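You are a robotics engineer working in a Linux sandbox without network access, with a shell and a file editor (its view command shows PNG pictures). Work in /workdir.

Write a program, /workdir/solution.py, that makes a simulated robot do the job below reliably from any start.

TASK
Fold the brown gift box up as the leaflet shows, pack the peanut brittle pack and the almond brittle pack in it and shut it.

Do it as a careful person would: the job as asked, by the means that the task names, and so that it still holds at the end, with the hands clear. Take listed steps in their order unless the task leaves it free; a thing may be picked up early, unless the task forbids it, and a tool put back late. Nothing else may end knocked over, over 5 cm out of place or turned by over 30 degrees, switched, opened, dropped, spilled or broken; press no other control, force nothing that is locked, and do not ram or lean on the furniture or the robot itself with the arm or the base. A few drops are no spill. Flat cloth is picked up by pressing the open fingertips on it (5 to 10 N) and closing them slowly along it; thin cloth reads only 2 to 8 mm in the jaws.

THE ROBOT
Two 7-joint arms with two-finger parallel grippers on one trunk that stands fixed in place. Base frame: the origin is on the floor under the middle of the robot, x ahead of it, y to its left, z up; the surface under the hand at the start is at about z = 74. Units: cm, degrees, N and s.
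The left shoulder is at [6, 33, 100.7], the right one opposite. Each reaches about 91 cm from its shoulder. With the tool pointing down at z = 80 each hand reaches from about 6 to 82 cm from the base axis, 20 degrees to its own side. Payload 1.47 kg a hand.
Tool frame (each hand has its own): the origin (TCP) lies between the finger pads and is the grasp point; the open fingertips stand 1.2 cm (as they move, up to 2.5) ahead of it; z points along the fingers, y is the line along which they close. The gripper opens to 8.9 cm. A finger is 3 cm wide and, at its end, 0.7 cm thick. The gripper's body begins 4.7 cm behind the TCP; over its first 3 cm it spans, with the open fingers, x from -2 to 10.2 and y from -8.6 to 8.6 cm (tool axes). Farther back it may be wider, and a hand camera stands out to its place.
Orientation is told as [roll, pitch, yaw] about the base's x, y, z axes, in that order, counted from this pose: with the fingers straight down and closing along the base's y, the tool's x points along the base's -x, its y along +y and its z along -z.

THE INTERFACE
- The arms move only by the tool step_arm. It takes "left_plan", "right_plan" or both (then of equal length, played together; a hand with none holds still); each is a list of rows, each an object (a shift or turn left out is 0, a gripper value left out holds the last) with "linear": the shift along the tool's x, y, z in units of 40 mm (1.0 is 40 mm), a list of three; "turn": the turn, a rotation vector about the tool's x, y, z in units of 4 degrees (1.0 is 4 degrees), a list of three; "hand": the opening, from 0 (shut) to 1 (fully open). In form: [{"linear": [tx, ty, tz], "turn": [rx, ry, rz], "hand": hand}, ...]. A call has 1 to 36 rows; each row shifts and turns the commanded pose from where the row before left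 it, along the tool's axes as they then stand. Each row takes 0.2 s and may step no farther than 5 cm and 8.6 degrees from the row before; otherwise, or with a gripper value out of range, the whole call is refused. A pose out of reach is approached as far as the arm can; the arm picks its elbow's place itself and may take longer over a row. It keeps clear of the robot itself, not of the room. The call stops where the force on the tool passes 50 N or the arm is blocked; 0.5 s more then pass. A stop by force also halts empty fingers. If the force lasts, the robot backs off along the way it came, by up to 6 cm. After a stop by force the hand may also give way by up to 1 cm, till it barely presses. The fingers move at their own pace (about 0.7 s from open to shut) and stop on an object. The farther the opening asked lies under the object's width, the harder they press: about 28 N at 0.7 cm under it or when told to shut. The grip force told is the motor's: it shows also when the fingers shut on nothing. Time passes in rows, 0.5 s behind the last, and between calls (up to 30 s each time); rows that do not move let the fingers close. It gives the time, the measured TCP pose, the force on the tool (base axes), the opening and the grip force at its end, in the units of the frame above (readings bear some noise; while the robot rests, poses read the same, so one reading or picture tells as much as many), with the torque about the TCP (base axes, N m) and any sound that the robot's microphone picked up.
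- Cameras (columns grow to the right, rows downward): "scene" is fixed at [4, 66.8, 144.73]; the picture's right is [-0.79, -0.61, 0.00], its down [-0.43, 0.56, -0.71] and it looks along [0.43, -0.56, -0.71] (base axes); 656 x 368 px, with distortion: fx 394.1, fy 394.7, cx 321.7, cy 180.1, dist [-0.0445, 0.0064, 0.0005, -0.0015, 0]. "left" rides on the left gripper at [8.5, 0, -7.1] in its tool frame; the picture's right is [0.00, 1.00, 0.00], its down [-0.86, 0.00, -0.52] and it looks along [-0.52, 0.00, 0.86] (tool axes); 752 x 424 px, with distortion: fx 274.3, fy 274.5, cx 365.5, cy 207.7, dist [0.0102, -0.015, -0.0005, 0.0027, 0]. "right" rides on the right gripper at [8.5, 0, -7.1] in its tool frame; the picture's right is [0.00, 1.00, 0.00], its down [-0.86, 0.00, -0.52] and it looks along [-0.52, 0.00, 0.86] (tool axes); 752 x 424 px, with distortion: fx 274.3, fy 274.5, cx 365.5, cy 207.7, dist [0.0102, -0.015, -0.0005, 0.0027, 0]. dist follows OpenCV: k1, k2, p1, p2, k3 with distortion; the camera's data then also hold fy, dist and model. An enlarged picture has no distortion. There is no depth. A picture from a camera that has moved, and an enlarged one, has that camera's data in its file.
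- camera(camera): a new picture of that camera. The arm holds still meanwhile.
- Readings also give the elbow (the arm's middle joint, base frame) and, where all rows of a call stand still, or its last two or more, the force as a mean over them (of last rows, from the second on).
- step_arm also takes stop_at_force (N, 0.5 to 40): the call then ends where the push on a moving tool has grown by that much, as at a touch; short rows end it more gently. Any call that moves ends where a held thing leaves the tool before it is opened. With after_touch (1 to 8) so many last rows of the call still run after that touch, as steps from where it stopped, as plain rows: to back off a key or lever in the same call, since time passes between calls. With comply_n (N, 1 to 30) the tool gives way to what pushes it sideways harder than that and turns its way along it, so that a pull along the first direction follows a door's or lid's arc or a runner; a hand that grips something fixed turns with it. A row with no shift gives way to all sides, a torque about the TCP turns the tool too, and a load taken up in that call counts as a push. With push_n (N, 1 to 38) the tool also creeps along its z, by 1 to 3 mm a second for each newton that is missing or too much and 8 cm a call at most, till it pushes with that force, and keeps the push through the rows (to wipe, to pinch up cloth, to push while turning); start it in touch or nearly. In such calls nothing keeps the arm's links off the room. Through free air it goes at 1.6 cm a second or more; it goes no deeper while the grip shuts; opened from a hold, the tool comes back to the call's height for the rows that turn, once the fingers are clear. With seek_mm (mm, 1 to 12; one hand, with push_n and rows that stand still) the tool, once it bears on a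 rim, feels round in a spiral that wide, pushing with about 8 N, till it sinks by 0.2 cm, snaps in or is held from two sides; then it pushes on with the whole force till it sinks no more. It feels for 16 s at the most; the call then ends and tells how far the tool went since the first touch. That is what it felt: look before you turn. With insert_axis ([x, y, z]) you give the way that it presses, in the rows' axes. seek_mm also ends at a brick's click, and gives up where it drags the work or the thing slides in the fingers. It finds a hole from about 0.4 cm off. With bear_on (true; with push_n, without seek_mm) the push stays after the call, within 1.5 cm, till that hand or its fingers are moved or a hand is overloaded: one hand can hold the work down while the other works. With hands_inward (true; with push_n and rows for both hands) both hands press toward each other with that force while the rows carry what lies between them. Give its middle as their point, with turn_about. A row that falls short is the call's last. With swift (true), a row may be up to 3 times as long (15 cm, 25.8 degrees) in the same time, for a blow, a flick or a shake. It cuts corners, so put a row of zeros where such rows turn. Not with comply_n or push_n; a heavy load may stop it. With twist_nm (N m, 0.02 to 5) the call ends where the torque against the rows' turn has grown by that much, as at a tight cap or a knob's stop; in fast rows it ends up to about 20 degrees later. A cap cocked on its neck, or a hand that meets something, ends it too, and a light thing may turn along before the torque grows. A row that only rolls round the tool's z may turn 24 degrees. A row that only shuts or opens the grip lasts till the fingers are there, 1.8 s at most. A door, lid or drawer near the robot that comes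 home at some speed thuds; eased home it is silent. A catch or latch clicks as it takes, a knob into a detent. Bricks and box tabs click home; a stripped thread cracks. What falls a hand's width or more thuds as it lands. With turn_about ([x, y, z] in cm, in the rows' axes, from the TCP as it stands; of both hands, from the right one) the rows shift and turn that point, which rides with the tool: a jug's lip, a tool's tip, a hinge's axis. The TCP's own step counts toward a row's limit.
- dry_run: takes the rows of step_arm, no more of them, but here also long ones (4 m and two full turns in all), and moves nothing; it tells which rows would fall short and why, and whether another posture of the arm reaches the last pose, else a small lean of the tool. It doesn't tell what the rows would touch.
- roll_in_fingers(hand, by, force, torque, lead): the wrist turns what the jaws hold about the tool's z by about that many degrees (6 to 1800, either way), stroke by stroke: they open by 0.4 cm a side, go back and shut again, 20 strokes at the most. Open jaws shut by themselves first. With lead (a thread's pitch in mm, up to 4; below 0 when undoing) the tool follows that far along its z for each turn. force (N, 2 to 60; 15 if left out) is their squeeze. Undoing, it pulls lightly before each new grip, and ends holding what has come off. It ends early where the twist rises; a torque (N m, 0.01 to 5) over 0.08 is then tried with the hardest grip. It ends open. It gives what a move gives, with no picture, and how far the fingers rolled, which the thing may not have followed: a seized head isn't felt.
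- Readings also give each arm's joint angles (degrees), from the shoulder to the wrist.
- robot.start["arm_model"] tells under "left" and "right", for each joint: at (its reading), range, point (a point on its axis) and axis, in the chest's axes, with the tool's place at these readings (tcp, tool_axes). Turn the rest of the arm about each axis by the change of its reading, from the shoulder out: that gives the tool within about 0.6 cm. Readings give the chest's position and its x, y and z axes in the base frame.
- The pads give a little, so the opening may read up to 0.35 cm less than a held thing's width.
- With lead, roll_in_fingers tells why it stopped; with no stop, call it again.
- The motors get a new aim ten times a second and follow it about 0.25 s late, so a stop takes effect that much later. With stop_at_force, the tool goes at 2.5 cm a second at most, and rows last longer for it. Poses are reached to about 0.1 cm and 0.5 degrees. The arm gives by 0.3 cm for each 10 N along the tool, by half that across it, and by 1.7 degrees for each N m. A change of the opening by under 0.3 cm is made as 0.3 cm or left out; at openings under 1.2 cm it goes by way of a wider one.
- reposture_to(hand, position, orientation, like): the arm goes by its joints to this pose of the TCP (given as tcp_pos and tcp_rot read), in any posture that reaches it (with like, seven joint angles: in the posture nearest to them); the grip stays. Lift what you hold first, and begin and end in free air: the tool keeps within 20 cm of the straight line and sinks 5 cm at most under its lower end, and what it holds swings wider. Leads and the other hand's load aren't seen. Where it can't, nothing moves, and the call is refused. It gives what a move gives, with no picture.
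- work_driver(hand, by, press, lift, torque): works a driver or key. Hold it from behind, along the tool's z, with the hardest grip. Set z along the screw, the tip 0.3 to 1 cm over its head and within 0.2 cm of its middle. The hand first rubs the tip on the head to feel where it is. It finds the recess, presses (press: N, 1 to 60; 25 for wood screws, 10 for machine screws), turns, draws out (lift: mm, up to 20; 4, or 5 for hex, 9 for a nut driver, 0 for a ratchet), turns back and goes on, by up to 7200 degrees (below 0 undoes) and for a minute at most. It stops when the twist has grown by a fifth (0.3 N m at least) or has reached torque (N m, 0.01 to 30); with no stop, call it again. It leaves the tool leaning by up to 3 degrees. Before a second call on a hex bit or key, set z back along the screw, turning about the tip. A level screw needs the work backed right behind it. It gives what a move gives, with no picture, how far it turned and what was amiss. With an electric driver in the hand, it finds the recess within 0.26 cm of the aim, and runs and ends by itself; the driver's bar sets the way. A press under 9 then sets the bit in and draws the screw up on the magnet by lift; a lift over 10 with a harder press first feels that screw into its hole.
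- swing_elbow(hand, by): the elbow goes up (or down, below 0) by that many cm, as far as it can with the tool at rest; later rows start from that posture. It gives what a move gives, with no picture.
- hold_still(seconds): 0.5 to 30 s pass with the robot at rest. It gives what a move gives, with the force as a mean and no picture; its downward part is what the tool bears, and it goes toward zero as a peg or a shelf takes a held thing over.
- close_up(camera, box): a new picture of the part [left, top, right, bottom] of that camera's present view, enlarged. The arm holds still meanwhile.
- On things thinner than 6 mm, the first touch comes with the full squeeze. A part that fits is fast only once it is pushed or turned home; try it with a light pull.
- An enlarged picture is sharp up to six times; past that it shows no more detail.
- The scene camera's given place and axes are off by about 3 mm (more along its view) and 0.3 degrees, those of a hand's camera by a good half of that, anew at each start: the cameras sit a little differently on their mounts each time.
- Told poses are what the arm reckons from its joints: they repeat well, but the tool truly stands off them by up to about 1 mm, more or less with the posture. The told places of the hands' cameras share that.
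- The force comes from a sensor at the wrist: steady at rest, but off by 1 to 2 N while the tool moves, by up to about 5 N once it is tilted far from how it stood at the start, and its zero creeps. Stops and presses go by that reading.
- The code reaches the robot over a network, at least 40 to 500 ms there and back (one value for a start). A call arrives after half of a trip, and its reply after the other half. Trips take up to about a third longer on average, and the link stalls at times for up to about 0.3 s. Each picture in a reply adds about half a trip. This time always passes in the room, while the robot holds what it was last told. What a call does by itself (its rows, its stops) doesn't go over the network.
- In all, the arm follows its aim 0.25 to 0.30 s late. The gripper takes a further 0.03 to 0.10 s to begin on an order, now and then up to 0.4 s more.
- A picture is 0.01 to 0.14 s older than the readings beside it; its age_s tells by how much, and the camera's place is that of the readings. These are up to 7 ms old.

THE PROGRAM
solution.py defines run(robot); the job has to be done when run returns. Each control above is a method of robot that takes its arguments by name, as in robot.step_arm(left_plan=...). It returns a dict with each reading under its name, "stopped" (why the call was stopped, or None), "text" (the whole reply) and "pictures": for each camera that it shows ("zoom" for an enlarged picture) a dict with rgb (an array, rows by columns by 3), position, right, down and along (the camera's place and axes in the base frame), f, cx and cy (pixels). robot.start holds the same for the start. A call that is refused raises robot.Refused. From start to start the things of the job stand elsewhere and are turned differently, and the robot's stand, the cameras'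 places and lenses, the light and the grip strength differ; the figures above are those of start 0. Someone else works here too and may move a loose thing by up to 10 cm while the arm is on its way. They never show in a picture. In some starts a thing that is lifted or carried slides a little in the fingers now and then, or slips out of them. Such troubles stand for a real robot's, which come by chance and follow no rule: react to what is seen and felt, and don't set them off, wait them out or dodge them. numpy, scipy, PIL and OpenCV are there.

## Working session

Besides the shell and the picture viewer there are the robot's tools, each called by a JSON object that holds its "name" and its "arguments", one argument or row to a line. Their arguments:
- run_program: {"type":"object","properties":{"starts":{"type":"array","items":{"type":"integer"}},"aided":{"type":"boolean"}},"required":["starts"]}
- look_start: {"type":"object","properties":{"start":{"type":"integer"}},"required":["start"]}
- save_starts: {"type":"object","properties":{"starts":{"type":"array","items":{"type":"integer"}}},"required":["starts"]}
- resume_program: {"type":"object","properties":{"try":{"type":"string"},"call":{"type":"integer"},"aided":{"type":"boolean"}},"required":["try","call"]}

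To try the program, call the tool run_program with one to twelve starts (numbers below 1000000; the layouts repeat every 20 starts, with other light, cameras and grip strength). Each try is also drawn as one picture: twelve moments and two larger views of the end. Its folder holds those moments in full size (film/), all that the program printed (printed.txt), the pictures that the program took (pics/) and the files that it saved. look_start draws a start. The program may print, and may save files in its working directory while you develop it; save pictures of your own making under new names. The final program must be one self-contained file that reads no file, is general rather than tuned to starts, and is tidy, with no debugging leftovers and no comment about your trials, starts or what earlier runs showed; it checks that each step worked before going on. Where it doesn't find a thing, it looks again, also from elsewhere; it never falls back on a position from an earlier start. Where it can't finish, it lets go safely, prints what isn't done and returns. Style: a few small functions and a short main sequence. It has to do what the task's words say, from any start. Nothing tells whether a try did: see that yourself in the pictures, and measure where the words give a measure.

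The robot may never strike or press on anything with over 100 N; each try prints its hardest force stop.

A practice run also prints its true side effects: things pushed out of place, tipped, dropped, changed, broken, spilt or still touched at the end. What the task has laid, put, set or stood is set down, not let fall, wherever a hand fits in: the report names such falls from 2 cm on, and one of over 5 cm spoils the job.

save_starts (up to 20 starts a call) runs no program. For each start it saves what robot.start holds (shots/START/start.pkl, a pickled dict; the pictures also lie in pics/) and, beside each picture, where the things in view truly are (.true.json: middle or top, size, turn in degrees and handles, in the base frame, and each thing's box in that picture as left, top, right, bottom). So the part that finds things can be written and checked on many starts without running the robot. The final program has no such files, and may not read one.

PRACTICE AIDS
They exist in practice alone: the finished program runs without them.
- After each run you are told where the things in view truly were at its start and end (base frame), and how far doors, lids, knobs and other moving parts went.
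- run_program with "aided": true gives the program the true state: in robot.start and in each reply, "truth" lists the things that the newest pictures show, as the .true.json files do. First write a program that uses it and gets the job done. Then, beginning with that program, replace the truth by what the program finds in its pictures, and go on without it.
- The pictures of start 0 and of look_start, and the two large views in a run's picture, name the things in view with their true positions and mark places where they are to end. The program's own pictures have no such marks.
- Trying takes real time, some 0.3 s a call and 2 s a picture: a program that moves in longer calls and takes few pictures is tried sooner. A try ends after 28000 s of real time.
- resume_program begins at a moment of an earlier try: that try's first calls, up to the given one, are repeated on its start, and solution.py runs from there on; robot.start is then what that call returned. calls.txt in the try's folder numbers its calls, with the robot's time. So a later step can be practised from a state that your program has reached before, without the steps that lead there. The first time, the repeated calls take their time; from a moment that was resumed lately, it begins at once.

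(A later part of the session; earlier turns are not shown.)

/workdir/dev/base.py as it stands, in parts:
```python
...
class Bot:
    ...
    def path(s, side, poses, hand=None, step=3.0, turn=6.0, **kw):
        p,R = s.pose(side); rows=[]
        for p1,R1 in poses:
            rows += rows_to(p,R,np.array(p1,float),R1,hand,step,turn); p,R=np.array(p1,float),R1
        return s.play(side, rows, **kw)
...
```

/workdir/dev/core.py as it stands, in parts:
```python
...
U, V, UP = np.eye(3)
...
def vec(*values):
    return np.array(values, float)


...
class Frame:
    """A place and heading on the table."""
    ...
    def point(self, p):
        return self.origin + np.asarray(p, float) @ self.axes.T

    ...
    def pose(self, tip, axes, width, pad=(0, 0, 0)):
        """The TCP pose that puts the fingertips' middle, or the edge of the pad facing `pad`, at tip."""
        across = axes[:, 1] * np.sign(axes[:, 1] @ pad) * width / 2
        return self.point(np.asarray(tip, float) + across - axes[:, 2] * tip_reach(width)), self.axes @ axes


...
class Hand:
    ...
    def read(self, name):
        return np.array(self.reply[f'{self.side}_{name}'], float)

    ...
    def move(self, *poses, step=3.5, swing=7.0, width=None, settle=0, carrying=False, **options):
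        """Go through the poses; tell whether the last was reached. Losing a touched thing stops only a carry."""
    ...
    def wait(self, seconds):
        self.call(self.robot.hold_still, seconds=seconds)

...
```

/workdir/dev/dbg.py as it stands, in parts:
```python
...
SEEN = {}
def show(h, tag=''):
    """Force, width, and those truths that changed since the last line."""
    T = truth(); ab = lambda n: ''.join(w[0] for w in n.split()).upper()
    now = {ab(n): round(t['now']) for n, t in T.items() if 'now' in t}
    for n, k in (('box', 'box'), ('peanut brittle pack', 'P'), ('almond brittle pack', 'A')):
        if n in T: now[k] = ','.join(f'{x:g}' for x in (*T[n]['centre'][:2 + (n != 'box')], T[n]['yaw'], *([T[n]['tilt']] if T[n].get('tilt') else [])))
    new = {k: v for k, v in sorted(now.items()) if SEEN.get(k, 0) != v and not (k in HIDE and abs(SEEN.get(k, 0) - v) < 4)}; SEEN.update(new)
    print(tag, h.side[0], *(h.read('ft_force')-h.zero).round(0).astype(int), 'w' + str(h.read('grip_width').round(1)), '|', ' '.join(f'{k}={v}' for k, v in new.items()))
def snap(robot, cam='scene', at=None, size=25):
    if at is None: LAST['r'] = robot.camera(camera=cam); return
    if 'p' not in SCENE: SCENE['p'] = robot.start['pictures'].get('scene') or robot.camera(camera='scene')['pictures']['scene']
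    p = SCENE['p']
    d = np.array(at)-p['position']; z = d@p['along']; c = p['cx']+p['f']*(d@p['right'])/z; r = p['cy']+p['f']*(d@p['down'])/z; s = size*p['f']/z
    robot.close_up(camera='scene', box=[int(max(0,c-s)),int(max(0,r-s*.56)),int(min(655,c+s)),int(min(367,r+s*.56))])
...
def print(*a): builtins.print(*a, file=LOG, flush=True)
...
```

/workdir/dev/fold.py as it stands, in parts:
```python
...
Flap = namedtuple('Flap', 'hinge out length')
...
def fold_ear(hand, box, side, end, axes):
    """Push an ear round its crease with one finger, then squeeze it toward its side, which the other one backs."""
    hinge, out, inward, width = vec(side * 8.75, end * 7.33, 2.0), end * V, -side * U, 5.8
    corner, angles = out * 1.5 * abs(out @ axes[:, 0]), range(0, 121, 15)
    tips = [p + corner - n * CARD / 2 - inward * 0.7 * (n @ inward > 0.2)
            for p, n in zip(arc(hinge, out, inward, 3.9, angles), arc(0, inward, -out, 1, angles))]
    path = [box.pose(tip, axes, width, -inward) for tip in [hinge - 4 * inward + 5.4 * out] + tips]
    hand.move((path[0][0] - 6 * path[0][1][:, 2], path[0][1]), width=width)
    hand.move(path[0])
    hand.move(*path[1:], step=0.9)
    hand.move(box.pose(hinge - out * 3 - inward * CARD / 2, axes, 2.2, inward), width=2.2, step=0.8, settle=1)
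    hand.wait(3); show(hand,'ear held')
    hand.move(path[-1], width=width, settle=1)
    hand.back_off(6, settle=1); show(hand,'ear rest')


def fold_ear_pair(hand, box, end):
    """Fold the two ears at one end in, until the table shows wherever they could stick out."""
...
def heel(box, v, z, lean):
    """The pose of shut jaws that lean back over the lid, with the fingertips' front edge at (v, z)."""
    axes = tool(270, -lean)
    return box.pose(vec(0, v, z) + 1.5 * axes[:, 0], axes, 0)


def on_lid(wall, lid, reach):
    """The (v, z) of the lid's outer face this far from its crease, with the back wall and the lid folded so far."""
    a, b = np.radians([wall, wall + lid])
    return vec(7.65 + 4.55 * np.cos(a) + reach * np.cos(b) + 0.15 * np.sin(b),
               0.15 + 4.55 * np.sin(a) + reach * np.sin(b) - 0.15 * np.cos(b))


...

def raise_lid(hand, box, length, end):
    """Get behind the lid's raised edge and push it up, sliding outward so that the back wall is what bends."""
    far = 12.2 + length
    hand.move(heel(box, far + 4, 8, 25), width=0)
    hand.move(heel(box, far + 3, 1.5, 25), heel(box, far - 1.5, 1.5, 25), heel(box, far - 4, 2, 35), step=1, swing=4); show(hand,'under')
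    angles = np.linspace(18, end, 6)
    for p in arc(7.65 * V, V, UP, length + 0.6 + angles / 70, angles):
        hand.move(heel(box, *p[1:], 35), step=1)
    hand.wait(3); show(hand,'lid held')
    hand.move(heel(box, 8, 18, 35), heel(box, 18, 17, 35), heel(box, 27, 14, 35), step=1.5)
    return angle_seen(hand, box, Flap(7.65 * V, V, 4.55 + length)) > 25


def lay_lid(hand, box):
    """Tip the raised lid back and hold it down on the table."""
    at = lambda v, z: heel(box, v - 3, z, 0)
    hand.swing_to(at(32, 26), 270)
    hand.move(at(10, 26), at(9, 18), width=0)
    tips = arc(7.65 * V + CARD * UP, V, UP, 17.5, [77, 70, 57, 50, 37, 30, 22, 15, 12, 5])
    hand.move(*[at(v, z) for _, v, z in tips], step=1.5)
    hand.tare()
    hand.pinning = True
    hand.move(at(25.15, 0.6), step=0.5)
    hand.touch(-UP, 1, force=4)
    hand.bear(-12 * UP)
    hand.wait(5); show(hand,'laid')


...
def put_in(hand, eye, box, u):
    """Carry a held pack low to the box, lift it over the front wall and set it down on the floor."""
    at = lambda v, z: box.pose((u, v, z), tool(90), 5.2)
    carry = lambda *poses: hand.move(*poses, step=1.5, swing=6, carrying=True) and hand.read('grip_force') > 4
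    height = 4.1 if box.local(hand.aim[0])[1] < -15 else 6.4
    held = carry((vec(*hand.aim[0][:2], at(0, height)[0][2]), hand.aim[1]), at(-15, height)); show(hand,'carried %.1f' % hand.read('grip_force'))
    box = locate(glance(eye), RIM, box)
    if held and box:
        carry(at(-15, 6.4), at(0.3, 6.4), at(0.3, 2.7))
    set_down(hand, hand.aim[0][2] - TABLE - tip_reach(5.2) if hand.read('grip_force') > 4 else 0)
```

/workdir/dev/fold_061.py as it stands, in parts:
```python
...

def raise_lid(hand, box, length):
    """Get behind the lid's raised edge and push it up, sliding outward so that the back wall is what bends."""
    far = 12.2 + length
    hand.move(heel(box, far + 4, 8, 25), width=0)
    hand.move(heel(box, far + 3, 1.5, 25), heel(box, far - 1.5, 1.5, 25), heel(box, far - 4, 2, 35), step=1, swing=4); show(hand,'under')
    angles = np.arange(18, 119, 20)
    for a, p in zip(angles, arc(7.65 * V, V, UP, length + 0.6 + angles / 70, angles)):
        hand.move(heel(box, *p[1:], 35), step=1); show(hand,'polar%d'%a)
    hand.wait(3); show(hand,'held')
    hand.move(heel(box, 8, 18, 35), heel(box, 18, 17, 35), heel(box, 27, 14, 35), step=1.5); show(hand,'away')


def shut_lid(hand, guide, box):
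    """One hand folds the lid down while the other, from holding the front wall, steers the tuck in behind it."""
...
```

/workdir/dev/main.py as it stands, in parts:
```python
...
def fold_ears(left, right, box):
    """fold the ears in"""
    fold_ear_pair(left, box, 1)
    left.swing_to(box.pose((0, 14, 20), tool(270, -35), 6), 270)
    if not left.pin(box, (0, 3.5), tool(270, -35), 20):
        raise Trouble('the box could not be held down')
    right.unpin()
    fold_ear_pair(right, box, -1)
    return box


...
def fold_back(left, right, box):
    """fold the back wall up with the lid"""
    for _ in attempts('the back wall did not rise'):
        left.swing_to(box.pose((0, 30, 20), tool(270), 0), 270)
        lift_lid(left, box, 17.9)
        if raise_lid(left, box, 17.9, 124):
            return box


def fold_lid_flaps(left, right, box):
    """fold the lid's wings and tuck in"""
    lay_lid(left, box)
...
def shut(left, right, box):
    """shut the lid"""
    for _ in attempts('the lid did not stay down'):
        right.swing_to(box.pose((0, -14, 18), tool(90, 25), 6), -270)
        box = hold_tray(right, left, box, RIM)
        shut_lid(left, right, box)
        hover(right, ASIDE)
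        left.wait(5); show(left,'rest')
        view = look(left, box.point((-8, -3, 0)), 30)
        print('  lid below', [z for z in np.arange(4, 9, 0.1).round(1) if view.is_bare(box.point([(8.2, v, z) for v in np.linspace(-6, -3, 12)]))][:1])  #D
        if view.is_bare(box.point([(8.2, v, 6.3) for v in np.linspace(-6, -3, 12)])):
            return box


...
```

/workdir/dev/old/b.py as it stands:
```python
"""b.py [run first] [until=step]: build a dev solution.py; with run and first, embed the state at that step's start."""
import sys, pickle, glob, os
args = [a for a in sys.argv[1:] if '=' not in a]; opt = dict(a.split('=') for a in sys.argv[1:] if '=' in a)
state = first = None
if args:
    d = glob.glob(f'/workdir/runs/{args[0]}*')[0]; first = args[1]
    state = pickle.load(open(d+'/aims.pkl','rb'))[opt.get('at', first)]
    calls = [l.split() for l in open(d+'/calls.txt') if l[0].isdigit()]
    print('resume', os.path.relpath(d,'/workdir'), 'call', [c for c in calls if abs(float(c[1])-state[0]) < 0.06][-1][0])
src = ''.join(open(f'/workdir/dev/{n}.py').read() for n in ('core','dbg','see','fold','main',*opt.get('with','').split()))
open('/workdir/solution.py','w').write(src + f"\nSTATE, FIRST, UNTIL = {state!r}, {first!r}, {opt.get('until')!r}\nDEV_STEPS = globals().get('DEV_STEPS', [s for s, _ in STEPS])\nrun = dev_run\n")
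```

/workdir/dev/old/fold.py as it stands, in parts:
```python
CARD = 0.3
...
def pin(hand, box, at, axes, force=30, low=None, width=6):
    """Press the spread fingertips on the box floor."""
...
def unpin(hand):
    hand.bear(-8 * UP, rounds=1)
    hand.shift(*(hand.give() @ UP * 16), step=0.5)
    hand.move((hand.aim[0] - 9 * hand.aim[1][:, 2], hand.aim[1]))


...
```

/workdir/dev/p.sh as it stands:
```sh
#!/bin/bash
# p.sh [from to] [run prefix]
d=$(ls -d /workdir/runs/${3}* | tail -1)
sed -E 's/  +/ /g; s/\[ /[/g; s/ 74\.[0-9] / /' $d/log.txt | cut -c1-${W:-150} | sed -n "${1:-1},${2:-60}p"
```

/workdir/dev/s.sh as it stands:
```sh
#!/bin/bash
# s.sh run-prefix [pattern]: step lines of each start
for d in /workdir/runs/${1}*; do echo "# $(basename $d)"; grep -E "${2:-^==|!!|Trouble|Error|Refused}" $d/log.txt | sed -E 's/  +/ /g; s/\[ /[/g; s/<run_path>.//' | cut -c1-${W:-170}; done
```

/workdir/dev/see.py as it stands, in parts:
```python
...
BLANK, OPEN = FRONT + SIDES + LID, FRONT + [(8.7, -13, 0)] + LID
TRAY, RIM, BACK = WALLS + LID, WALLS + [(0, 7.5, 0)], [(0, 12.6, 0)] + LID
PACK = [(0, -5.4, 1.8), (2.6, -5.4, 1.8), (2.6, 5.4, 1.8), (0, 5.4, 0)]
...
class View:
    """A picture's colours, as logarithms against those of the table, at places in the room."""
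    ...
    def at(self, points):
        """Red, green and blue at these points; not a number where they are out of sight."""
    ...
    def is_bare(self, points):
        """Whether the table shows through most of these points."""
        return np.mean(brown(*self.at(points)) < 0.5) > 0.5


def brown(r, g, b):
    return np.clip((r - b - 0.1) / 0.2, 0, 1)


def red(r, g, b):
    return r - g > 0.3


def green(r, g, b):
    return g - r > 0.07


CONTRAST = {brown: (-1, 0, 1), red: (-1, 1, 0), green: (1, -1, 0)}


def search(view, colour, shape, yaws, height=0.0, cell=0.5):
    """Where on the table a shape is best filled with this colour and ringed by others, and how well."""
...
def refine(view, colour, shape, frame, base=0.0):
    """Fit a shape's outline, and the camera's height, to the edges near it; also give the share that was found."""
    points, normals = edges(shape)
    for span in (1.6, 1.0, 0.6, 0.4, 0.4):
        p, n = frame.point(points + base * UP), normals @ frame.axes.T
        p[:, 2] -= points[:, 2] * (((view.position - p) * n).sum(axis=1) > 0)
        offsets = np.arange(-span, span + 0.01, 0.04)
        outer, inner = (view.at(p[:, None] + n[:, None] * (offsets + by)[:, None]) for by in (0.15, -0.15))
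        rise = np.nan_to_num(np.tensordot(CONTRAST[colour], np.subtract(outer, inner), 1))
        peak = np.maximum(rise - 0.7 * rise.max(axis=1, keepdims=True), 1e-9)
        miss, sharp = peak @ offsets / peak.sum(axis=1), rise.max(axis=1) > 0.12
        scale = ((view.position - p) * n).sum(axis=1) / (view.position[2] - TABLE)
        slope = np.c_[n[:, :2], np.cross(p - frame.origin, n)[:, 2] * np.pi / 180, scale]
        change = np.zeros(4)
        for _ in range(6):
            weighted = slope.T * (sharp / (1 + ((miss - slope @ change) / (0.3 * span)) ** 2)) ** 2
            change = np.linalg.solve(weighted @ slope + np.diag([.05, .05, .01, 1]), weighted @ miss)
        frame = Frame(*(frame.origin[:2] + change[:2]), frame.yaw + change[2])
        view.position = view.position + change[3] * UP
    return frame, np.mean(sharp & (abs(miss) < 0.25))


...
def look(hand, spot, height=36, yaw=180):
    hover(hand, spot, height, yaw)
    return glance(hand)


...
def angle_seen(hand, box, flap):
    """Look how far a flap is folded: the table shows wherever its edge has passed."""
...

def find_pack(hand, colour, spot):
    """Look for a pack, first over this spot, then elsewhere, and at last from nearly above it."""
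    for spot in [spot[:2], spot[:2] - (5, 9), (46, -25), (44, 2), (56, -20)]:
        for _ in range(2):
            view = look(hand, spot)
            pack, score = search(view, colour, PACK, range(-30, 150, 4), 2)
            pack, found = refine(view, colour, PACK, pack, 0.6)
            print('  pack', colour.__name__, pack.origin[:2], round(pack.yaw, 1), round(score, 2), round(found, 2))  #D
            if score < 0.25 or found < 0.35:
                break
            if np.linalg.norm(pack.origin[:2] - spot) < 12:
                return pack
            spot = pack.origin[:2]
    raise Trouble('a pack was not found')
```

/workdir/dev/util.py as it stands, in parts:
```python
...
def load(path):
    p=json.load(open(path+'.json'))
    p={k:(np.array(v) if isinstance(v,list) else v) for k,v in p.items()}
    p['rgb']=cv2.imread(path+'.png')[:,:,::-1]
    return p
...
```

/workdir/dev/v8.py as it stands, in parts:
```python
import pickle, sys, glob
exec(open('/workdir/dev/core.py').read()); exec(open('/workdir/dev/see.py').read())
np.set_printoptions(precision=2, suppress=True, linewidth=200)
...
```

```bash
cd /workdir && python3 - <<'EOF'
s=open('dev/see.py').read()
s=s.replace("""def red(r, g, b):
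    return r - g > 0.3


def green(r, g, b):
    return g - r > 0.07


CONTRAST = {brown: (-1, 0, 1), red: (-1, 1, 0), green: (1, -1, 0)}
""","""def red(r, g, b):
    return np.nan_to_num(np.clip((r - g - 0.2) / 0.3, 0, 1))


def green(r, g, b):
    return np.nan_to_num(np.clip((g - r + 0.05) / 0.22, 0, 1))
""")
s=s.replace("""        outer, inner = (view.at(p[:, None] + n[:, None] * (offsets + by)[:, None]) for by in (0.15, -0.15))
        rise = np.nan_to_num(np.tensordot(CONTRAST[colour], np.subtract(outer, inner), 1))
""","""        inner, outer = (colour(*view.at(p[:, None] + n[:, None] * (offsets + by)[:, None])) for by in (-0.15, 0.15))
        rise = np.nan_to_num(inner - outer)
""").replace("rise.max(axis=1) > 0.12","rise.max(axis=1) > 0.3")
s=s.replace("np.clip((r - b - 0.1) / 0.2, 0, 1)","np.clip((r - b - 0.05) / 0.32, 0, 1)")
open('dev/see.py','w').write(s)
EOF
cat > dev/v9.py <<'EOF'
import pickle, sys, glob
exec(open('/workdir/dev/core.py').read()); exec(open('/workdir/dev/see.py').read())
np.set_printoptions(precision=2, suppress=True, linewidth=200)
def TT(t):
    if isinstance(t, dict): t=t['things']
    return {x['name']:x for x in t}
from collections import defaultdict
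R=defaultdict(list)
for d in sorted(sum((glob.glob(f'/workdir/runs/{a}*') for a in sys.argv[1:]),[])):
    Vs=pickle.load(open(d+'/views.pkl','rb')); A=pickle.load(open(d+'/aims.pkl','rb'))
    for i,v in enumerate(Vs):
        if not v['truth']: continue
        T=TT(v['truth']); step=[k for k in A if A[k][0]<v['t']-.01][-1]; b=T.get('brown gift box')
        shape={'lay_out':BLANK,'slide_tray':TRAY,'open_lid':RIM,'put_packs_in':RIM,'shut':RIM,'fold_sides':OPEN}.get(step)
        if v['side']=='left' and shape and b and v['pic']['right'][1]<-.9 and not (step=='shut' and i==len(Vs)-1) and (step!='lay_out' or v['err'].any()):
            f=Frame(*b['centre'][:2],b['yaw']); E=[]
            for e in [(0,0,0),(0,.9,0),(.5,-.9,2)]:
                g,s=refine(View(v['pic'],v['err']),brown,shape,Frame(f.origin[0]+e[0],f.origin[1]+e[1],f.yaw+e[2])); E.append((*(g.origin-f.origin)[:2],(g.yaw-f.yaw+180)%360-180,s))
            R[step].append((*E[0],np.ptp(np.array(E)[:,:2],axis=0).max()))
        if v['side']=='right' and step=='put_packs_in' and v['pic']['along'][2]<-.95:
            for c,n in ((red,'peanut'),(green,'almond')):
                t=T.get(n+' brittle pack')
                if not t or np.linalg.norm(np.array(t['centre'][:2])-v['pic']['position'][:2])>13: continue
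                w=View(v['pic'],v['err']); p,sc=search(w,c,PACK,range(-30,150,4),2); p,s=refine(w,c,PACK,p,.6)
                R[n+str(t['centre'][2]>75.5)].append((*(p.origin[:2]-t['centre'][:2]),(p.yaw-t['yaw']+90)%180-90,s,sc))
for k,E in R.items():
    E=np.array(E); print(k,len(E),'mean',E.mean(0),'min',E.min(0),'max',E.max(0))
EOF
python3 dev/v9.py 073
```

```text
lay_out 18 mean [-0.01 -0.09 -0.09  0.81  0.  ] min [-0.11 -0.24 -0.56  0.74  0.  ] max [0.07 0.1  0.14 0.89 0.  ]
fold_sides 12 mean [-0.01  0.01  0.07  0.71  0.  ] min [-0.08 -0.15 -0.26  0.68  0.  ] max [0.07 0.2  0.43 0.74 0.  ]
slide_tray 18 mean [ 0.02 -0.   -0.07  0.85  0.  ] min [-0.07 -0.19 -0.71  0.83  0.  ] max [0.13 0.15 0.2  0.86 0.  ]
open_lid 18 mean [-0.    0.1  -0.33  0.88  0.  ] min [-0.12 -0.05 -0.75  0.85  0.  ] max [ 0.09  0.27 -0.05  0.89  0.  ]
peanutTrue 7 mean [0.03 0.02 0.16 0.96 0.66] min [-0.32 -0.16 -0.6   0.89  0.51] max [0.3  0.17 0.45 1.   0.78]
almondTrue 14 mean [0.04 0.   0.04 0.93 0.54] min [-0.66 -0.17 -1.97  0.65  0.46] max [0.36 0.17 0.68 1.   0.58]
put_packs_in 36 mean [-0.01  0.24 -0.36  1.    0.  ] min [-0.13  0.09 -0.83  0.96  0.  ] max [ 0.09  0.45 -0.02  1.    0.  ]
peanutFalse 12 mean [-0.1  -0.14 -0.03  1.    0.68] min [-0.45 -0.29 -0.61  1.    0.66] max [0.12 0.06 0.55 1.   0.72]
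almondFalse 6 mean [ 0.02  0.16 -1.04  0.84  0.49] min [-0.34 -0.05 -2.02  0.75  0.46] max [ 0.29  0.53 -0.3   0.92  0.54]
shut 18 mean [ 0.    0.08 -0.41  0.88  0.  ] min [-0.11 -0.12 -0.92  0.85  0.  ] max [0.06 0.27 0.01 0.89 0.  ]
```

```bash
cd /workdir && for s in 0 3 12 14 15 16; do echo "## $s"; L=runs/073_start$s/log.txt; grep -E '^flick' $L | sed -E 's/flick ([-0-9.]+) . ([-0-9]+) ([-0-9]+) ([-0-9]+) w[0-9.]+ \|.*(RS|LS|RLW|LLW|LF|IW)=([-0-9]+).*/\1:\5=\6/' | tr '\n' ' '; echo; grep -E '^(level|swung|pinch|rock)' $L | sed -E 's/ r [-0-9]+ [-0-9]+ [-0-9]+//; s/ \|//; s/(box|[LR][FB]E|LS|RS)=[^ ]+//g; s/ +/ /g' | tr '\n' '|'; echo;  grep -E '^(grasp|carried|down)' $L | cut -d'|' -f1 | tr '\n' '|'; grep -c dragged $L; done; sed -n '/== shut/,$p' runs/073_start12/log.txt | grep -v refit | cut -c1-100 | tail -11
```

```text
## 0
-0.06:RS=33 0.03:LS=30 0.35:LS=86 -0.15:RLW=32 0.04:LLW=31 -0.17:LF=34 
level w0.0 FW=84 IW=15 WT=81|level w0.0 FW=83 IW=9 WT=95|swung w0.0 FW=90 IW=50 WT=98|pinch 17.5 w0.9 FW=90 IW=109 WT=71 |pinch w1.0 IW=90|
grasp 4.96 8.4 r 0 0 0 w5.0 |carried 8.3 r 0 0 0 w4.9 |down r 0 0 2 w5.0 |grasp 4.96 7.6 r 0 0 0 w5.0 |carried 8.0 r 0 0 -1 w5.0 |down r 0 -1 4 w5.0 |1
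## 3
-0.04:RS=32 0.01:LS=30 0.24:IW=22 -0.07:RLW=33 -0.07:LLW=31 -0.21:LF=36 
level w0.0 FW=84 IW=10 WT=86|level w0.0 FW=83 IW=8 WT=96|swung w0.0 FW=91 IW=50 WT=98|pinch 20.3 w1.5 FW=89 IW=99 WT=73|rock 6 w1.2 FW=90 IW=107 WT=70|rock -6 w1.2 FW=91 IW=109 WT=71|pinch w1.0 IW=88 WT=93|
grasp 4.99 6.4 r 0 0 0 w5.0 |carried 6.4 r 0 0 -1 w5.0 |down r 0 0 2 w5.0 |grasp 4.99 8.1 r 1 0 1 w5.0 |carried 8.0 r 0 0 0 w5.0 |down r 0 0 3 w5.0 |4
## 12
-0.05:RS=34 0.01:LS=32 0.14:IW=26 -0.16:RLW=34 0.03:LLW=32 0.08:LF=35 
level w0.0 FW=84 IW=12 WT=86|level w0.0 FW=83 IW=10 WT=95|swung w0.0 FW=90 IW=54 WT=98|pinch 15.7 w1.0 FW=90 IW=109 WT=71|pinch w1.0 IW=90|
grasp 4.97 9.7 r 0 0 1 w5.0 |carried 10.1 r 0 0 -1 w5.0 |down r 0 0 3 w5.0 |grasp 4.97 10.2 r 0 0 0 w5.0 |carried 9.3 r 0 -1 -1 w5.0 |down r 0 -1 2 w5.0 |2
## 14
0.00:RS=32 0.00:LS=32 0.26:IW=30 -0.05:RLW=33 -0.04:LLW=32 -0.06:LF=36 
level w0.0 FW=84 IW=16 WT=81|level w0.0 FW=82 IW=11 WT=94|swung w0.0 FW=90 IW=52 WT=98|pinch 19.0 w1.1 FW=90 IW=108 WT=70 |pinch w1.0 IW=90 WT=91|
grasp 4.99 9.3 r 0 0 0 w5.0 |carried 9.0 r 0 0 -1 w5.0 |down r 0 0 3 w5.0 |grasp 4.99 9.2 r -1 0 2 w5.0 |carried 8.6 r 0 0 -1 w5.0 |down r 0 -1 3 w5.0 |2
## 15
0.07:RS=32 -0.04:LS=32 -0.02:RS=87 -0.04:RLW=32 -0.11:LLW=31 0.09:LF=36 
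level w0.0 FW=82 IW=15 WT=84|level w0.0 FW=81 IW=10 WT=95|swung w0.0 FW=90 IW=54 WT=98|pinch 14.4 w1.0 FW=90 IW=109 WT=71|pinch w1.0 IW=94|
grasp 4.98 6.8 r 0 0 0 w5.0 |carried 7.0 r 0 0 -1 w5.0 |down r -2 -1 4 w5.0 |grasp 4.98 7.5 r 0 -1 3 w5.0 |carried 7.2 r 0 0 -1 w5.0 |down r 0 0 4 w5.0 |2
## 16
0.03:RS=33 -0.02:LS=32 0.22:IW=24 -0.05:RLW=34 -0.12:LLW=32 -0.07:LF=35 
level w0.0 FW=84 IW=12 WT=84|level w0.0 FW=83 IW=8 WT=94|swung w0.0 FW=91 IW=48 WT=98|pinch 13.8 w1.0 FW=90 IW=108 WT=73 |pinch w1.0 IW=90 WT=91|
grasp 4.95 7.7 r -1 0 2 w5.0 |carried 7.1 r 0 0 -1 w5.0 |down r 0 0 3 w5.0 |grasp 4.95 7.4 r 0 0 0 w5.0 |carried 7.3 r 0 0 -1 w5.0 |down r 1 1 3 w5.0 |2
pinned r -1 0 20 w6.2 | P=50.1,11.6,75.2,180 box=46.3,11.4,0
(91, 38, 4, 20) l 0 2 0 w0.0 | A=43.1,11.7,75.2,180 BW=91 L=37
(91, 69, 5, 15) l 0 1 2 w0.0 | L=68
in r 0 -2 0 w5.9 | BW=90 LF=98
hold r -1 -1 9 w6.0 | BW=89 L=70 LF=96
(91, 80, 5.2, 6) l 0 3 5 w0.0 | BW=91 L=77 LF=98
(91, 92, 5.3, 0) l -1 1 4 w0.0 | A=43,11.7,75.2,180 BW=90 L=91 LF=90
off l 0 0 0 w0.0 | LF=89
rest l 0 -1 0 w0.0 | 
  lid below [np.float64(5.2)]
== end 1127 [46.4 11.2 -0. ] T 46.3,11.4,0 A=43,11.7,75.2,180 P=50.1,11.6,75.2,180 RS=89 RBE=90 RFE=
```

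```bash
cd /workdir && cat > dev/v10.py <<'EOF'
import pickle, sys, glob
exec(open('/workdir/dev/core.py').read()); exec(open('/workdir/dev/see.py').read())
ims=[]
for d in sorted(glob.glob('/workdir/runs/073*')):
    v=pickle.load(open(d+'/views.pkl','rb'))[-1]; f=Frame(*pickle.load(open(d+'/aims.pkl','rb'))['end'][2]); w=View(v['pic'],v['err'])
    P=f.point(np.stack(np.meshgrid(np.arange(-7,7,.3),np.arange(-6,7,.3),2),-1)).reshape(-1,3); L=w.at(P)
    print(d[-7:], np.mean(green(*L)>.5).round(3), np.mean(red(*L)>.5).round(3))
    ims.append(v['pic']['rgb'][20:300,200:550,::-1])
cv2.imwrite('/workdir/dev/a.jpg',np.hstack([ims[1],ims[2],ims[3]]))
EOF
python3 dev/v10.py
```

```text
_start0 0.139 0.215
start12 0.0 0.0
start14 0.212 0.278
start15 0.0 0.0
start16 0.104 0.185
_start3 0.088 0.127
```

View /workdir/dev/a.jpg

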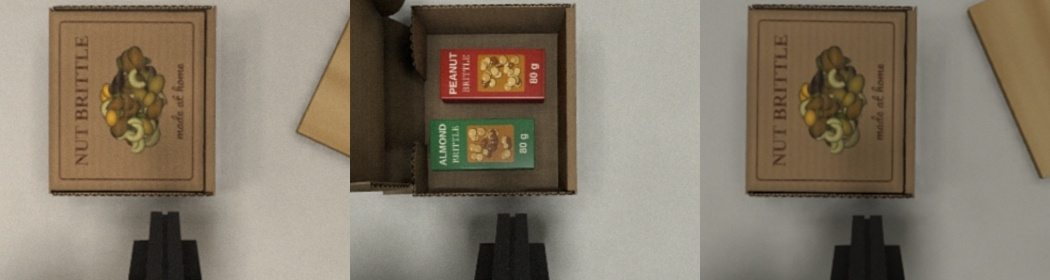

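```bash
cd /workdir && python3 - <<'EOF'
def sub(f,*pairs):
    s=open(f).read()
    for a,b in pairs:
        assert a in s, a
        s=s.replace(a,b)
    open(f,'w').write(s)
open('dev/sub.py','w').write('''def sub(f,*pairs):
    f='/workdir/dev/'+f+'.py'; s=open(f).read()
    for a,b in pairs:
        assert s.count(a)==1, (s.count(a), a)
        s=s.replace(a,b)
    open(f,'w').write(s)
''')
sub('dev/see.py',('''def find_pack(''','''def is_shut(hand, box):
    """Look from the side that no pack shows and that nothing stands up over the walls."""
    view = look(hand, box.point((-8, -3, 0)), 30)
    inside = box.point([(u, v, 2) for u in range(-7, 8) for v in range(-6, 7)])
    above = box.point([(8.2, v, 6.2) for v in np.linspace(-6, -3, 12)])
    print('  lid below', [z for z in np.arange(4, 9, 0.1).round(1).tolist() if view.is_bare(above + (z - 6.2) * UP)][:1], np.mean(green(*view.at(inside)) > 0.5))  #D
    return np.mean(green(*view.at(inside)) > 0.5) < 0.02 and view.is_bare(above)


def find_pack('''))
sub('dev/fold.py',("""    hand.move(box.pose(hinge - out * 3 - inward * CARD / 2, axes, 2.2, inward), width=2.2, step=0.8, settle=1)""",
"""    hand.move(box.pose(hinge - out * 3 - inward * CARD / 2, axes, gap, inward), width=gap, step=0.8, settle=1)"""),
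("""    hinge, out, inward, width = vec(side * 8.75, end * 7.33, 2.0), end * V, -side * U, 5.8
""","""    hinge, out, inward = vec(side * 8.75, end * 7.33, 2.0), end * V, -side * U
    width, gap = 5.8, 1.9 if end > 0 else 2.2
"""),
("4.55 + length)) > 25","4.55 + length)) > 47"),
("at(0.3, 6.4), at(0.3, 2.7)","at(0.1, 6.4), at(0.1, 2.7)"))
s=open('dev/main.py').read()
i=s.index("        view = look(left, box.point((-8, -3, 0)), 30)"); j=s.index("            return box",i)
s=s[:i]+"        if is_shut(left, box):\n"+s[j:]
open('dev/main.py','w').write(s)
sub('dev/main.py',("left.pin(box, (0, 3.5)","left.pin(box, (0, 1.5)"),
("""        if raise_lid(left, box, 17.9, 124):
            return box
""","""        if raise_lid(left, box, 17.9, 124):
            return box
        lay_lid(left, box)
        left.unpin()
        fold_ear_pair(left, box, 1)
"""))
EOF
python3 dev/b.py 073_start0 fold_lid_flaps >/dev/null; python3 dev/b.py 073_start0 fold_back && python3 dev/smoke.py
```

```text
resume runs/073_start0 call 252
smoke: calls 378 time 447.4
```

{"name": "resume_program", "arguments": {
  "try": "runs/073_start0",
  "call": 252,
  "aided": true
}}

```text
start 0: the program ran to its end; ended at 1062 s after 340 calls; force stops 0; side effects: none; picture: runs/074_start0/film.png
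truly, at the start (base frame, cm): brown gift box middle [40.0, 13.7, 74.1], turned 7.0 degrees; peanut brittle pack middle [53.2, -29.4, 75.7], turned 146.0 degrees; brown gift box inside top [39.9, 13.8, 74.3], turned 7.0 degrees; almond brittle pack middle [45.4, -24.2, 75.7], turned 146.0 degrees; brown gift box right side middle [50.8, 15.1, 74.1], turned to 0.0 degrees (shut 90.0, open 0.0); brittle board middle [49.3, -26.8, 74.4], turned 146.0 degrees; brown gift box front wall middle [41.2, 3.8, 74.1], turned to -0.0 degrees (shut 90.0, open 0.0); brown gift box right front ear middle [52.1, 5.0, 74.1], turned to -0.0 degrees (shut 90.0, open 0.0); brown gift box wall top middle [41.6, 1.3, 74.1], turned to -0.0 degrees (shut 90.0, open 0.0); brown gift box inner wall middle [41.9, -1.3, 74.1], turned to 0.0 degrees (shut 90.0, open 0.0); brown gift box back wall middle [38.7, 23.5, 74.1], turned to -0.0 degrees (shut 90.0, open 0.0); brown gift box right back ear middle [49.5, 24.8, 74.1], turned to 0.0 degrees (shut 90.0, open 0.0); brown gift box left side middle [29.1, 12.3, 74.1], turned to 0.0 degrees (shut 90.0, open 0.0); brown gift box left front ear middle [30.5, 2.2, 74.1], turned to -0.0 degrees (shut 90.0, open 0.0); brown gift box left back ear middle [27.9, 22.1, 74.1], turned to 0.0 degrees (shut 90.0, open 0.0); brown gift box lid middle [37.5, 32.8, 74.1], turned to 0.0 degrees (shut 90.0, open 0.0)
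truly, at the end (base frame, cm): brown gift box middle [46.2, 8.6, 74.1], turned -1.0 degrees; peanut brittle pack middle [50.2, 7.4, 75.2], turned -4.0 degrees; brown gift box inside top [46.2, 8.8, 74.3], turned -1.0 degrees; almond brittle pack middle [42.6, 7.5, 75.2], turned 3.0 degrees; brown gift box lid flap middle [46.3, 18.2, 92.3], turned to 56.6 degrees (shut 90.0, open 0.0); brown gift box wall top middle [46.1, 1.3, 78.7], turned to 89.1 degrees (shut 90.0, open 0.0); brown gift box lid middle [46.3, 19.7, 84.2], turned to 50.6 degrees (shut 90.0, open 0.0); brown gift box right lid wing middle [54.2, 18.0, 84.5], turned to 100.1 degrees (shut 90.0, open 0.0); brown gift box front wall middle [46.1, 0.9, 76.4], turned to 89.4 degrees (shut 90.0, open 0.0); brown gift box inner wall middle [46.1, 1.7, 76.4], turned to 90.0 degrees (shut 90.0, open 0.0); brown gift box left lid wing middle [38.4, 18.1, 84.5], turned to 99.4 degrees (shut 90.0, open 0.0); brown gift box left side middle [37.6, 8.7, 76.4], turned to 91.7 degrees (shut 90.0, open 0.0); brown gift box right side middle [54.8, 8.5, 76.4], turned to 91.7 degrees (shut 90.0, open 0.0); brown gift box right back ear middle [52.3, 15.9, 76.3], turned to 89.6 degrees (shut 90.0, open 0.0); brown gift box left back ear middle [40.2, 16.0, 76.3], turned to 91.2 degrees (shut 90.0, open 0.0); brown gift box back wall middle [46.3, 18.0, 75.6], turned to 39.7 degrees (shut 90.0, open 0.0)
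truly, parts that move: brown gift box right side turns from 90 (shut) to 0 (open) degrees: 0 at the start, 0 to 146.4 on the way, 91.7 at the end; brown gift box front wall turns from 90 (shut) to 0 (open) degrees: -0 at the start, -0 to 90.6 on the way, 89.4 at the end; brown gift box right front ear turns from 90 (shut) to 0 (open) degrees: -0 at the start, -27.9 to 157.9 on the way, 89.6 at the end; brown gift box wall top turns from 90 (shut) to 0 (open) degrees: -0 at the start, -0 to 98.1 on the way, 89.1 at the end; brown gift box inner wall turns from 90 (shut) to 0 (open) degrees: 0 at the start, 0 to 109 on the way, 90 at the end; brown gift box back wall turns from 90 (shut) to 0 (open) degrees: -0 at the start, -0.7 to 74.8 on the way, 39.7 at the end; brown gift box right back ear turns from 90 (shut) to 0 (open) degrees: 0 at the start, -27.9 to 156.1 on the way, 89.6 at the end; brown gift box left side turns from 90 (shut) to 0 (open) degrees: 0 at the start, 0 to 145 on the way, 91.7 at the end
FAILED shut Trouble('the box was not found')
```

```bash
cd /workdir && dev/s.sh 074 '!!|Trouble|Error|Refused|angle seen|ears out|ear rest|lid held|laid|lid below|^rest|^in |^off l.*BW'; python3 dev/b.py 073_start14 shut at=end
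```

```text
# 074_start0
lid held l 0 1 0 w0.0 | L=111 LBE=82 LF=2 box=46.2,11.7,0,10
 angle seen 54 l 0 0 0 w0.0 | BW=9 L=60 box=46.2,11.8,0,7
laid l 0 0 13 w0.0 | BW=0 L=0 LF=1 box=46.1,12,0
 angle seen 93 l 0 0 -1 w4.4 | RLW=97
 angle seen 97 l 0 0 0 w4.4 | LLW=94
 angle seen 47 l 0 0 0 w4.4 | LF=56
lid held l 0 1 0 w0.0 | L=97 LBE=154 LLW=104 RLW=107 box=46.1,12.2,-1,1
 angle seen 48 l 0 0 -1 w0.0 | BW=14 L=43 LBE=91 RBE=90 box=46.1,12.2,-1
in r 0 -3 -1 w6.1 | LF=82 RLW=154 box=46.2,12.1,-1
rest l 0 1 0 w0.0 | BW=48 L=62 LBE=91 LLW=99 P=50.2,7.4,75.2,-4 RBE=90 RLW=100
 lid below [5.2] 0.1282051282051282
 raise Trouble('the box was not found')
Trouble: the box was not found
resume runs/073_start14 call 601
```

```bash
cd /workdir && python3 - <<'EOF'
import sys; sys.path.insert(0,'dev')
from sub import sub
sub('see',('''def is_shut(''','''def is_raised(hand, box):
    """Look from behind whether the table shows under the back wall."""
    view = look(hand, box.point(38 * V), 30)
    show(hand, '  table from %s' % [v for v in np.arange(8, 20, 0.25).tolist() if view.is_bare(box.point([(u, v, 0) for u in np.linspace(-5, 5, 25)]))][:1])  #D
    return view.is_bare(box.point([(u, 10.2, 0) for u in np.linspace(-5, 5, 25)]))


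def is_shut('''),
("guess=None, over=6","guess=None, over=1"),
("[(0, 0, 0, 180), (-5, 8, 5, 180), (0, 4, 5, 0)]","[(0, 0, 0, 180), (-3, -5, 6, 180), (0, 8, 5, 0)]"))
sub('fold',("    return angle_seen(hand, box, Flap(7.65 * V, V, 4.55 + length)) > 47\n",""))
sub('main',("        if raise_lid(left, box, 17.9, 124):\n","        raise_lid(left, box, 17.9, 124)\n        if is_raised(left, box):\n"),
("        if raise_lid(left, box, 14.35, 118):\n","        raise_lid(left, box, 14.35, 118)\n        if is_raised(left, box):\n"))
EOF
python3 dev/b.py 073_start14 shut at=end && python3 dev/smoke.py
```

```text
resume runs/073_start14 call 601
smoke: calls 49 time 62.7
```

{"name": "resume_program", "arguments": {
  "try": "runs/073_start14",
  "call": 601,
  "aided": true
}}

```text
start 14: the program ran to its end; ended at 1185 s after 45 calls; force stops 0; side effects: none; picture: runs/075_start14/film.png
truly, at the start (base frame, cm): brown gift box middle [54.9, 0.3, 74.1], turned -46.0 degrees; peanut brittle pack middle [52.0, -31.7, 75.7], turned 141.0 degrees; brown gift box inside top [55.1, 0.4, 74.3], turned -46.0 degrees; almond brittle pack middle [44.6, -25.9, 75.7], turned 141.0 degrees; brown gift box left side middle [47.3, 8.1, 74.1], turned to 0.0 degrees (shut 90.0, open 0.0); brown gift box left front ear middle [40.0, 1.0, 74.1], turned to -0.0 degrees (shut 90.0, open 0.0); brown gift box left back ear middle [54.4, 15.0, 74.1], turned to 0.0 degrees (shut 90.0, open 0.0); brown gift box front wall middle [47.8, -6.6, 74.1], turned to -0.0 degrees (shut 90.0, open 0.0); brown gift box back wall middle [62.0, 7.2, 74.1], turned to -0.0 degrees (shut 90.0, open 0.0); brown gift box wall top middle [46.0, -8.4, 74.1], turned to -0.0 degrees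 (shut 90.0, open 0.0); brittle board middle [48.3, -28.8, 74.4], turned 141.0 degrees; brown gift box inner wall middle [44.1, -10.2, 74.1], turned to 0.0 degrees (shut 90.0, open 0.0); brown gift box left lid wing middle [62.1, 21.1, 74.1], turned to 0.0 degrees (shut 90.0, open 0.0); brown gift box lid middle [68.8, 13.8, 74.1], turned to 0.0 degrees (shut 90.0, open 0.0); brown gift box right side middle [62.6, -7.5, 74.1], turned to 0.0 degrees (shut 90.0, open 0.0); brown gift box right front ear middle [55.2, -14.6, 74.1], turned to -0.0 degrees (shut 90.0, open 0.0)
truly, at the end (base frame, cm): brown gift box middle [46.2, 11.5, 74.1], turned 1.0 degrees; brown gift box inside top [46.2, 11.6, 74.3], turned 1.0 degrees; brown gift box left lid wing middle [38.2, 11.7, 77.3], turned to 95.6 degrees (shut 90.0, open 0.0); brown gift box left side middle [37.5, 11.4, 76.4], turned to 89.2 degrees (shut 90.0, open 0.0); brown gift box lid middle [46.2, 12.2, 79.0], turned to 90.1 degrees (shut 90.0, open 0.0); brown gift box wall top middle [46.3, 4.1, 78.7], turned to 90.4 degrees (shut 90.0, open 0.0); brown gift box lid flap middle [46.3, 5.0, 77.6], turned to 88.7 degrees (shut 90.0, open 0.0); brown gift box left back ear middle [40.0, 18.8, 76.4], turned to 89.3 degrees (shut 90.0, open 0.0); brown gift box inner wall middle [46.3, 4.5, 76.4], turned to 88.7 degrees (shut 90.0, open 0.0); brown gift box front wall middle [46.3, 3.8, 76.4], turned to 89.3 degrees (shut 90.0, open 0.0); brown gift box back wall middle [46.1, 19.3, 76.4], turned to 87.0 degrees (shut 90.0, open 0.0); brown gift box right lid wing middle [54.2, 11.9, 77.3], turned to 96.1 degrees (shut 90.0, open 0.0); brittle board middle [48.3, -28.8, 74.4], turned 141.0 degrees; brown gift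 box right side middle [54.9, 11.6, 76.4], turned to 89.2 degrees (shut 90.0, open 0.0)
truly, parts that move: brown gift box left side turns from 90 (shut) to 0 (open) degrees: 0 at the start, 0 to 143.1 on the way, 89.2 at the end; brown gift box left front ear turns from 90 (shut) to 0 (open) degrees: -0 at the start, -19.9 to 158 on the way, 89.6 at the end; brown gift box left back ear turns from 90 (shut) to 0 (open) degrees: 0 at the start, -19.8 to 156.6 on the way, 89.3 at the end; brown gift box front wall turns from 90 (shut) to 0 (open) degrees: -0 at the start, -0 to 90.6 on the way, 89.3 at the end; brown gift box back wall turns from 90 (shut) to 0 (open) degrees: -0 at the start, -0.2 to 90.6 on the way, 87 at the end; brown gift box wall top turns from 90 (shut) to 0 (open) degrees: -0 at the start, -0 to 98.2 on the way, 90.4 at the end; brown gift box inner wall turns from 90 (shut) to 0 (open) degrees: 0 at the start, 0 to 108 on the way, 88.7 at the end; brown gift box left lid wing turns from 90 (shut) to 0 (open) degrees: 0 at the start, 0 to 162 on the way, 95.6 at the end
```

```bash
cd /workdir && dev/p.sh 1 40; python3 dev/b.py 073_start0 fold_back
```

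```text
== shut 1106 [46. 12.5 0.7] T None 
 refit [0.14 -0.98] -0.3 0.8
 refit [0.01 -0.04] -0.1 0.81
 refit [-0.01 -0.02] -0.0 0.77
pinned r 0 1 19 w6.2 | A=42.6,12.6,75.2,1 FW=89 IW=89 L=45 LBE=89 LF=67 LFE=90 LLW=96 LS=89 P=49.7,11.6,75.2,0 RBE=89 RFE=90 RS=89 WT=90 box=46.2,11.5
(91, 38, 4, 20) l 0 1 0 w0.0 | BW=79 L=56 RLW=96
(91, 69, 5, 15) l 0 1 2 w0.0 | BW=90 L=68 LBE=90 RBE=90
in r 1 -1 0 w6.0 | BW=87 L=72 LF=100
hold r 0 -1 9 w6.0 | BW=85 L=75 LBE=89 LF=97 RBE=89
(91, 80, 5.2, 6) l -1 2 4 w0.0 | BW=89 L=79 LBE=90 LF=102 RBE=90
(91, 92, 5.3, 0) l -1 0 4 w0.0 | BW=90 L=90 LF=90
off l 1 0 0 w0.0 | BW=87 LF=89
rest l 0 0 0 w0.0 | LBE=89 RBE=89
 lid below [5.7] 0.0
== end 1184 [46.2 11.5 0.3] T 46.2,11.5,1 A=42.6,12.6,75.2,1 FW=89 IW=89 L=90 LBE=89 LF=89 LFE=90 LLW=96 LS=89 P=49.7,11.6,75.2,0 RBE=89 RFE=90 RS=89 
resume runs/073_start0 call 252
```

{"name": "resume_program", "arguments": {
  "try": "runs/073_start0",
  "call": 252,
  "aided": true
}}

```text
start 0: the program ran to its end; ended at 909 s after 214 calls; force stops 0; side effects: none; picture: runs/076_start0/film.png
truly, at the start (base frame, cm): brown gift box middle [40.0, 13.7, 74.1], turned 7.0 degrees; peanut brittle pack middle [53.2, -29.4, 75.7], turned 146.0 degrees; brown gift box inside top [39.9, 13.8, 74.3], turned 7.0 degrees; almond brittle pack middle [45.4, -24.2, 75.7], turned 146.0 degrees; brown gift box right side middle [50.8, 15.1, 74.1], turned to 0.0 degrees (shut 90.0, open 0.0); brittle board middle [49.3, -26.8, 74.4], turned 146.0 degrees; brown gift box front wall middle [41.2, 3.8, 74.1], turned to -0.0 degrees (shut 90.0, open 0.0); brown gift box right front ear middle [52.1, 5.0, 74.1], turned to -0.0 degrees (shut 90.0, open 0.0); brown gift box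 wall top middle [41.6, 1.3, 74.1], turned to -0.0 degrees (shut 90.0, open 0.0); brown gift box inner wall middle [41.9, -1.3, 74.1], turned to 0.0 degrees (shut 90.0, open 0.0); brown gift box back wall middle [38.7, 23.5, 74.1], turned to -0.0 degrees (shut 90.0, open 0.0); brown gift box right back ear middle [49.5, 24.8, 74.1], turned to 0.0 degrees (shut 90.0, open 0.0); brown gift box left side middle [29.1, 12.3, 74.1], turned to 0.0 degrees (shut 90.0, open 0.0); brown gift box left front ear middle [30.5, 2.2, 74.1], turned to -0.0 degrees (shut 90.0, open 0.0); brown gift box left back ear middle [27.9, 22.1, 74.1], turned to 0.0 degrees (shut 90.0, open 0.0); brown gift box lid middle [37.5, 32.8, 74.1], turned to 0.0 degrees (shut 90.0, open 0.0)
truly, at the end (base frame, cm): brown gift box middle [46.1, 11.6, 74.1], turned 0.0 degrees; peanut brittle pack middle [53.2, -29.4, 75.7], turned 146.0 degrees; brown gift box inside top [46.1, 11.8, 74.3], turned 0.0 degrees; almond brittle pack middle [45.4, -24.2, 75.7], turned 146.0 degrees; brown gift box wall top middle [46.0, 4.3, 78.7], turned to 89.5 degrees (shut 90.0, open 0.0); brown gift box front wall middle [46.0, 3.9, 76.4], turned to 89.4 degrees (shut 90.0, open 0.0); brown gift box inner wall middle [46.0, 4.6, 76.4], turned to 89.6 degrees (shut 90.0, open 0.0); brown gift box lid middle [46.2, 30.8, 75.7], turned to 8.4 degrees (shut 90.0, open 0.0); brown gift box right back ear middle [52.2, 18.7, 76.4], turned to 94.9 degrees (shut 90.0, open 0.0); brown gift box left back ear middle [40.0, 18.7, 76.4], turned to 96.6 degrees (shut 90.0, open 0.0); brown gift box back wall middle [46.1, 21.5, 74.2], turned to 2.3 degrees (shut 90.0, open 0.0); brown gift box lid flap middle [46.2, 39.6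, 77.4], turned to 1.2 degrees (shut 90.0, open 0.0); brown gift box right lid wing middle [56.1, 31.0, 75.7], turned to 0.0 degrees (shut 90.0, open 0.0); brown gift box left lid wing middle [36.3, 31.1, 75.7], turned to 0.0 degrees (shut 90.0, open 0.0); brown gift box right side middle [54.7, 11.6, 76.4], turned to 89.5 degrees (shut 90.0, open 0.0); brown gift box left side middle [37.4, 11.7, 76.4], turned to 89.2 degrees (shut 90.0, open 0.0)
truly, parts that move: brown gift box right side turns from 90 (shut) to 0 (open) degrees: 0 at the start, 0 to 89.6 on the way, 89.5 at the end; brown gift box front wall turns from 90 (shut) to 0 (open) degrees: -0 at the start, -0 to 90.5 on the way, 89.4 at the end; brown gift box right front ear turns from 90 (shut) to 0 (open) degrees: -0 at the start, -0 to 89.6 on the way, 89.6 at the end; brown gift box wall top turns from 90 (shut) to 0 (open) degrees: -0 at the start, -0 to 89.5 on the way, 89.5 at the end; brown gift box inner wall turns from 90 (shut) to 0 (open) degrees: 0 at the start, 0 to 89.6 on the way, 89.6 at the end; brown gift box back wall turns from 90 (shut) to 0 (open) degrees: -0 at the start, -0.7 to 21.7 on the way, 2.3 at the end; brown gift box right back ear turns from 90 (shut) to 0 (open) degrees: 0 at the start, 0 to 159.4 on the way, 94.9 at the end; brown gift box left side turns from 90 (shut) to 0 (open) degrees: 0 at the start, 0 to 89.3 on the way, 89.2 at the end
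FAILED fold_back Trouble('the back wall did not rise')
```

```bash
cd /workdir && dev/s.sh 076 '!!|Trouble|Error|Refused|table from|ears out|ear rest|lid held|laid|lid below|^rest|^in |^off l.*BW'
```

```text
# 076_start0
lid held l 0 0 0 w0.0 | BW=11 L=85 LF=2 box=46.1,11.4,0
 table from [13.0] l 0 0 0 w0.0 | BW=6 L=42 LF=1 LFE=90 RFE=90
laid l 1 0 12 w0.0 | BW=0 L=0
ear rest l 0 0 0 w5.8 | RBE=94
ear rest l 0 0 0 w5.8 | LBE=96
 ears out []
lid held l 0 0 0 w0.0 | BW=4 L=42
 table from [14.25] l 0 0 0 w0.0 | 
laid l 1 -1 11 w0.0 | BW=0 L=0
ear rest l 0 0 0 w5.8 | RBE=95
ear rest l 0 0 0 w5.8 | LBE=97
 ears out []
lid held l 0 0 0 w0.0 | BW=4 L=40
 table from [15.5] l 0 0 0 w0.0 | 
laid l 0 1 12 w0.0 | BW=0 L=0
ear rest l 0 0 0 w5.8 | RBE=95
ear rest l 0 0 0 w5.8 | LBE=97
 ears out []
 raise Trouble(trouble)
Trouble: the back wall did not rise
```

```bash
cd /workdir && python3 - <<'EOF'
import sys; sys.path.insert(0,'dev')
from sub import sub
s=open('dev/fold.py').read()
i=s.index("def raise_lid("); j=s.index("def lay_lid(")
s=s[:i]+'''def raise_lid(hand, box, length):
    """Get deep under the lid and push it up, sliding outward along it, so that the back wall is what bends."""
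    far = 12.2 + length
    hand.move(heel(box, far + 4, 8, 25), width=0)
    hand.move(heel(box, far + 3, 1.5, 25), heel(box, far - 1.5, 1.5, 25), heel(box, far - 4, 2, 35), step=1, swing=4); show(hand,'under')
    for wall, lid, reach, lean in [(0, 42, length - 6, 52), (0, 45, 7.5, 52), (15, 40, 8.2, 52), (30, 36, 9, 48),
                                   (50, 33, 9.8, 42), (70, 33, 10.3, 35), (91, 33, 10.6, 35)]:
        hand.move(heel(box, *on_lid(wall, lid, reach), lean), step=0.8, swing=4); snap(hand.robot, 'right'); show(hand,'up %d' % wall)
    hand.wait(3); show(hand,'lid held')
    hand.move(heel(box, 8, 14, 35), heel(box, 16, 12, 35), heel(box, 27, 12, 35), step=1.5)


'''+s[j:]
s=s.replace("; snap(hand.robot, 'right'); show(hand,'up %d' % wall)","; show(hand,'up %d' % wall, 'right')")
open('dev/fold.py','w').write(s)
sub('main',("raise_lid(left, box, 17.9, 124)","raise_lid(left, box, 17.9)"),("raise_lid(left, box, 14.35, 118)","raise_lid(left, box, 14.35)"))
sub('dbg',("""def show(h, tag=''):
    \"\"\"Force, width, and those truths that changed since the last line.\"\"\"
""","""def show(h, tag='', cam=None):
    \"\"\"Force, width, and those truths that changed since the last line.\"\"\"
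    if cam: snap(h.robot, cam)
"""))
EOF
python3 dev/b.py 073_start0 fold_back until=open_lid && python3 dev/smoke.py
```

```text
resume runs/073_start0 call 252
smoke: calls 257 time 305.1
```

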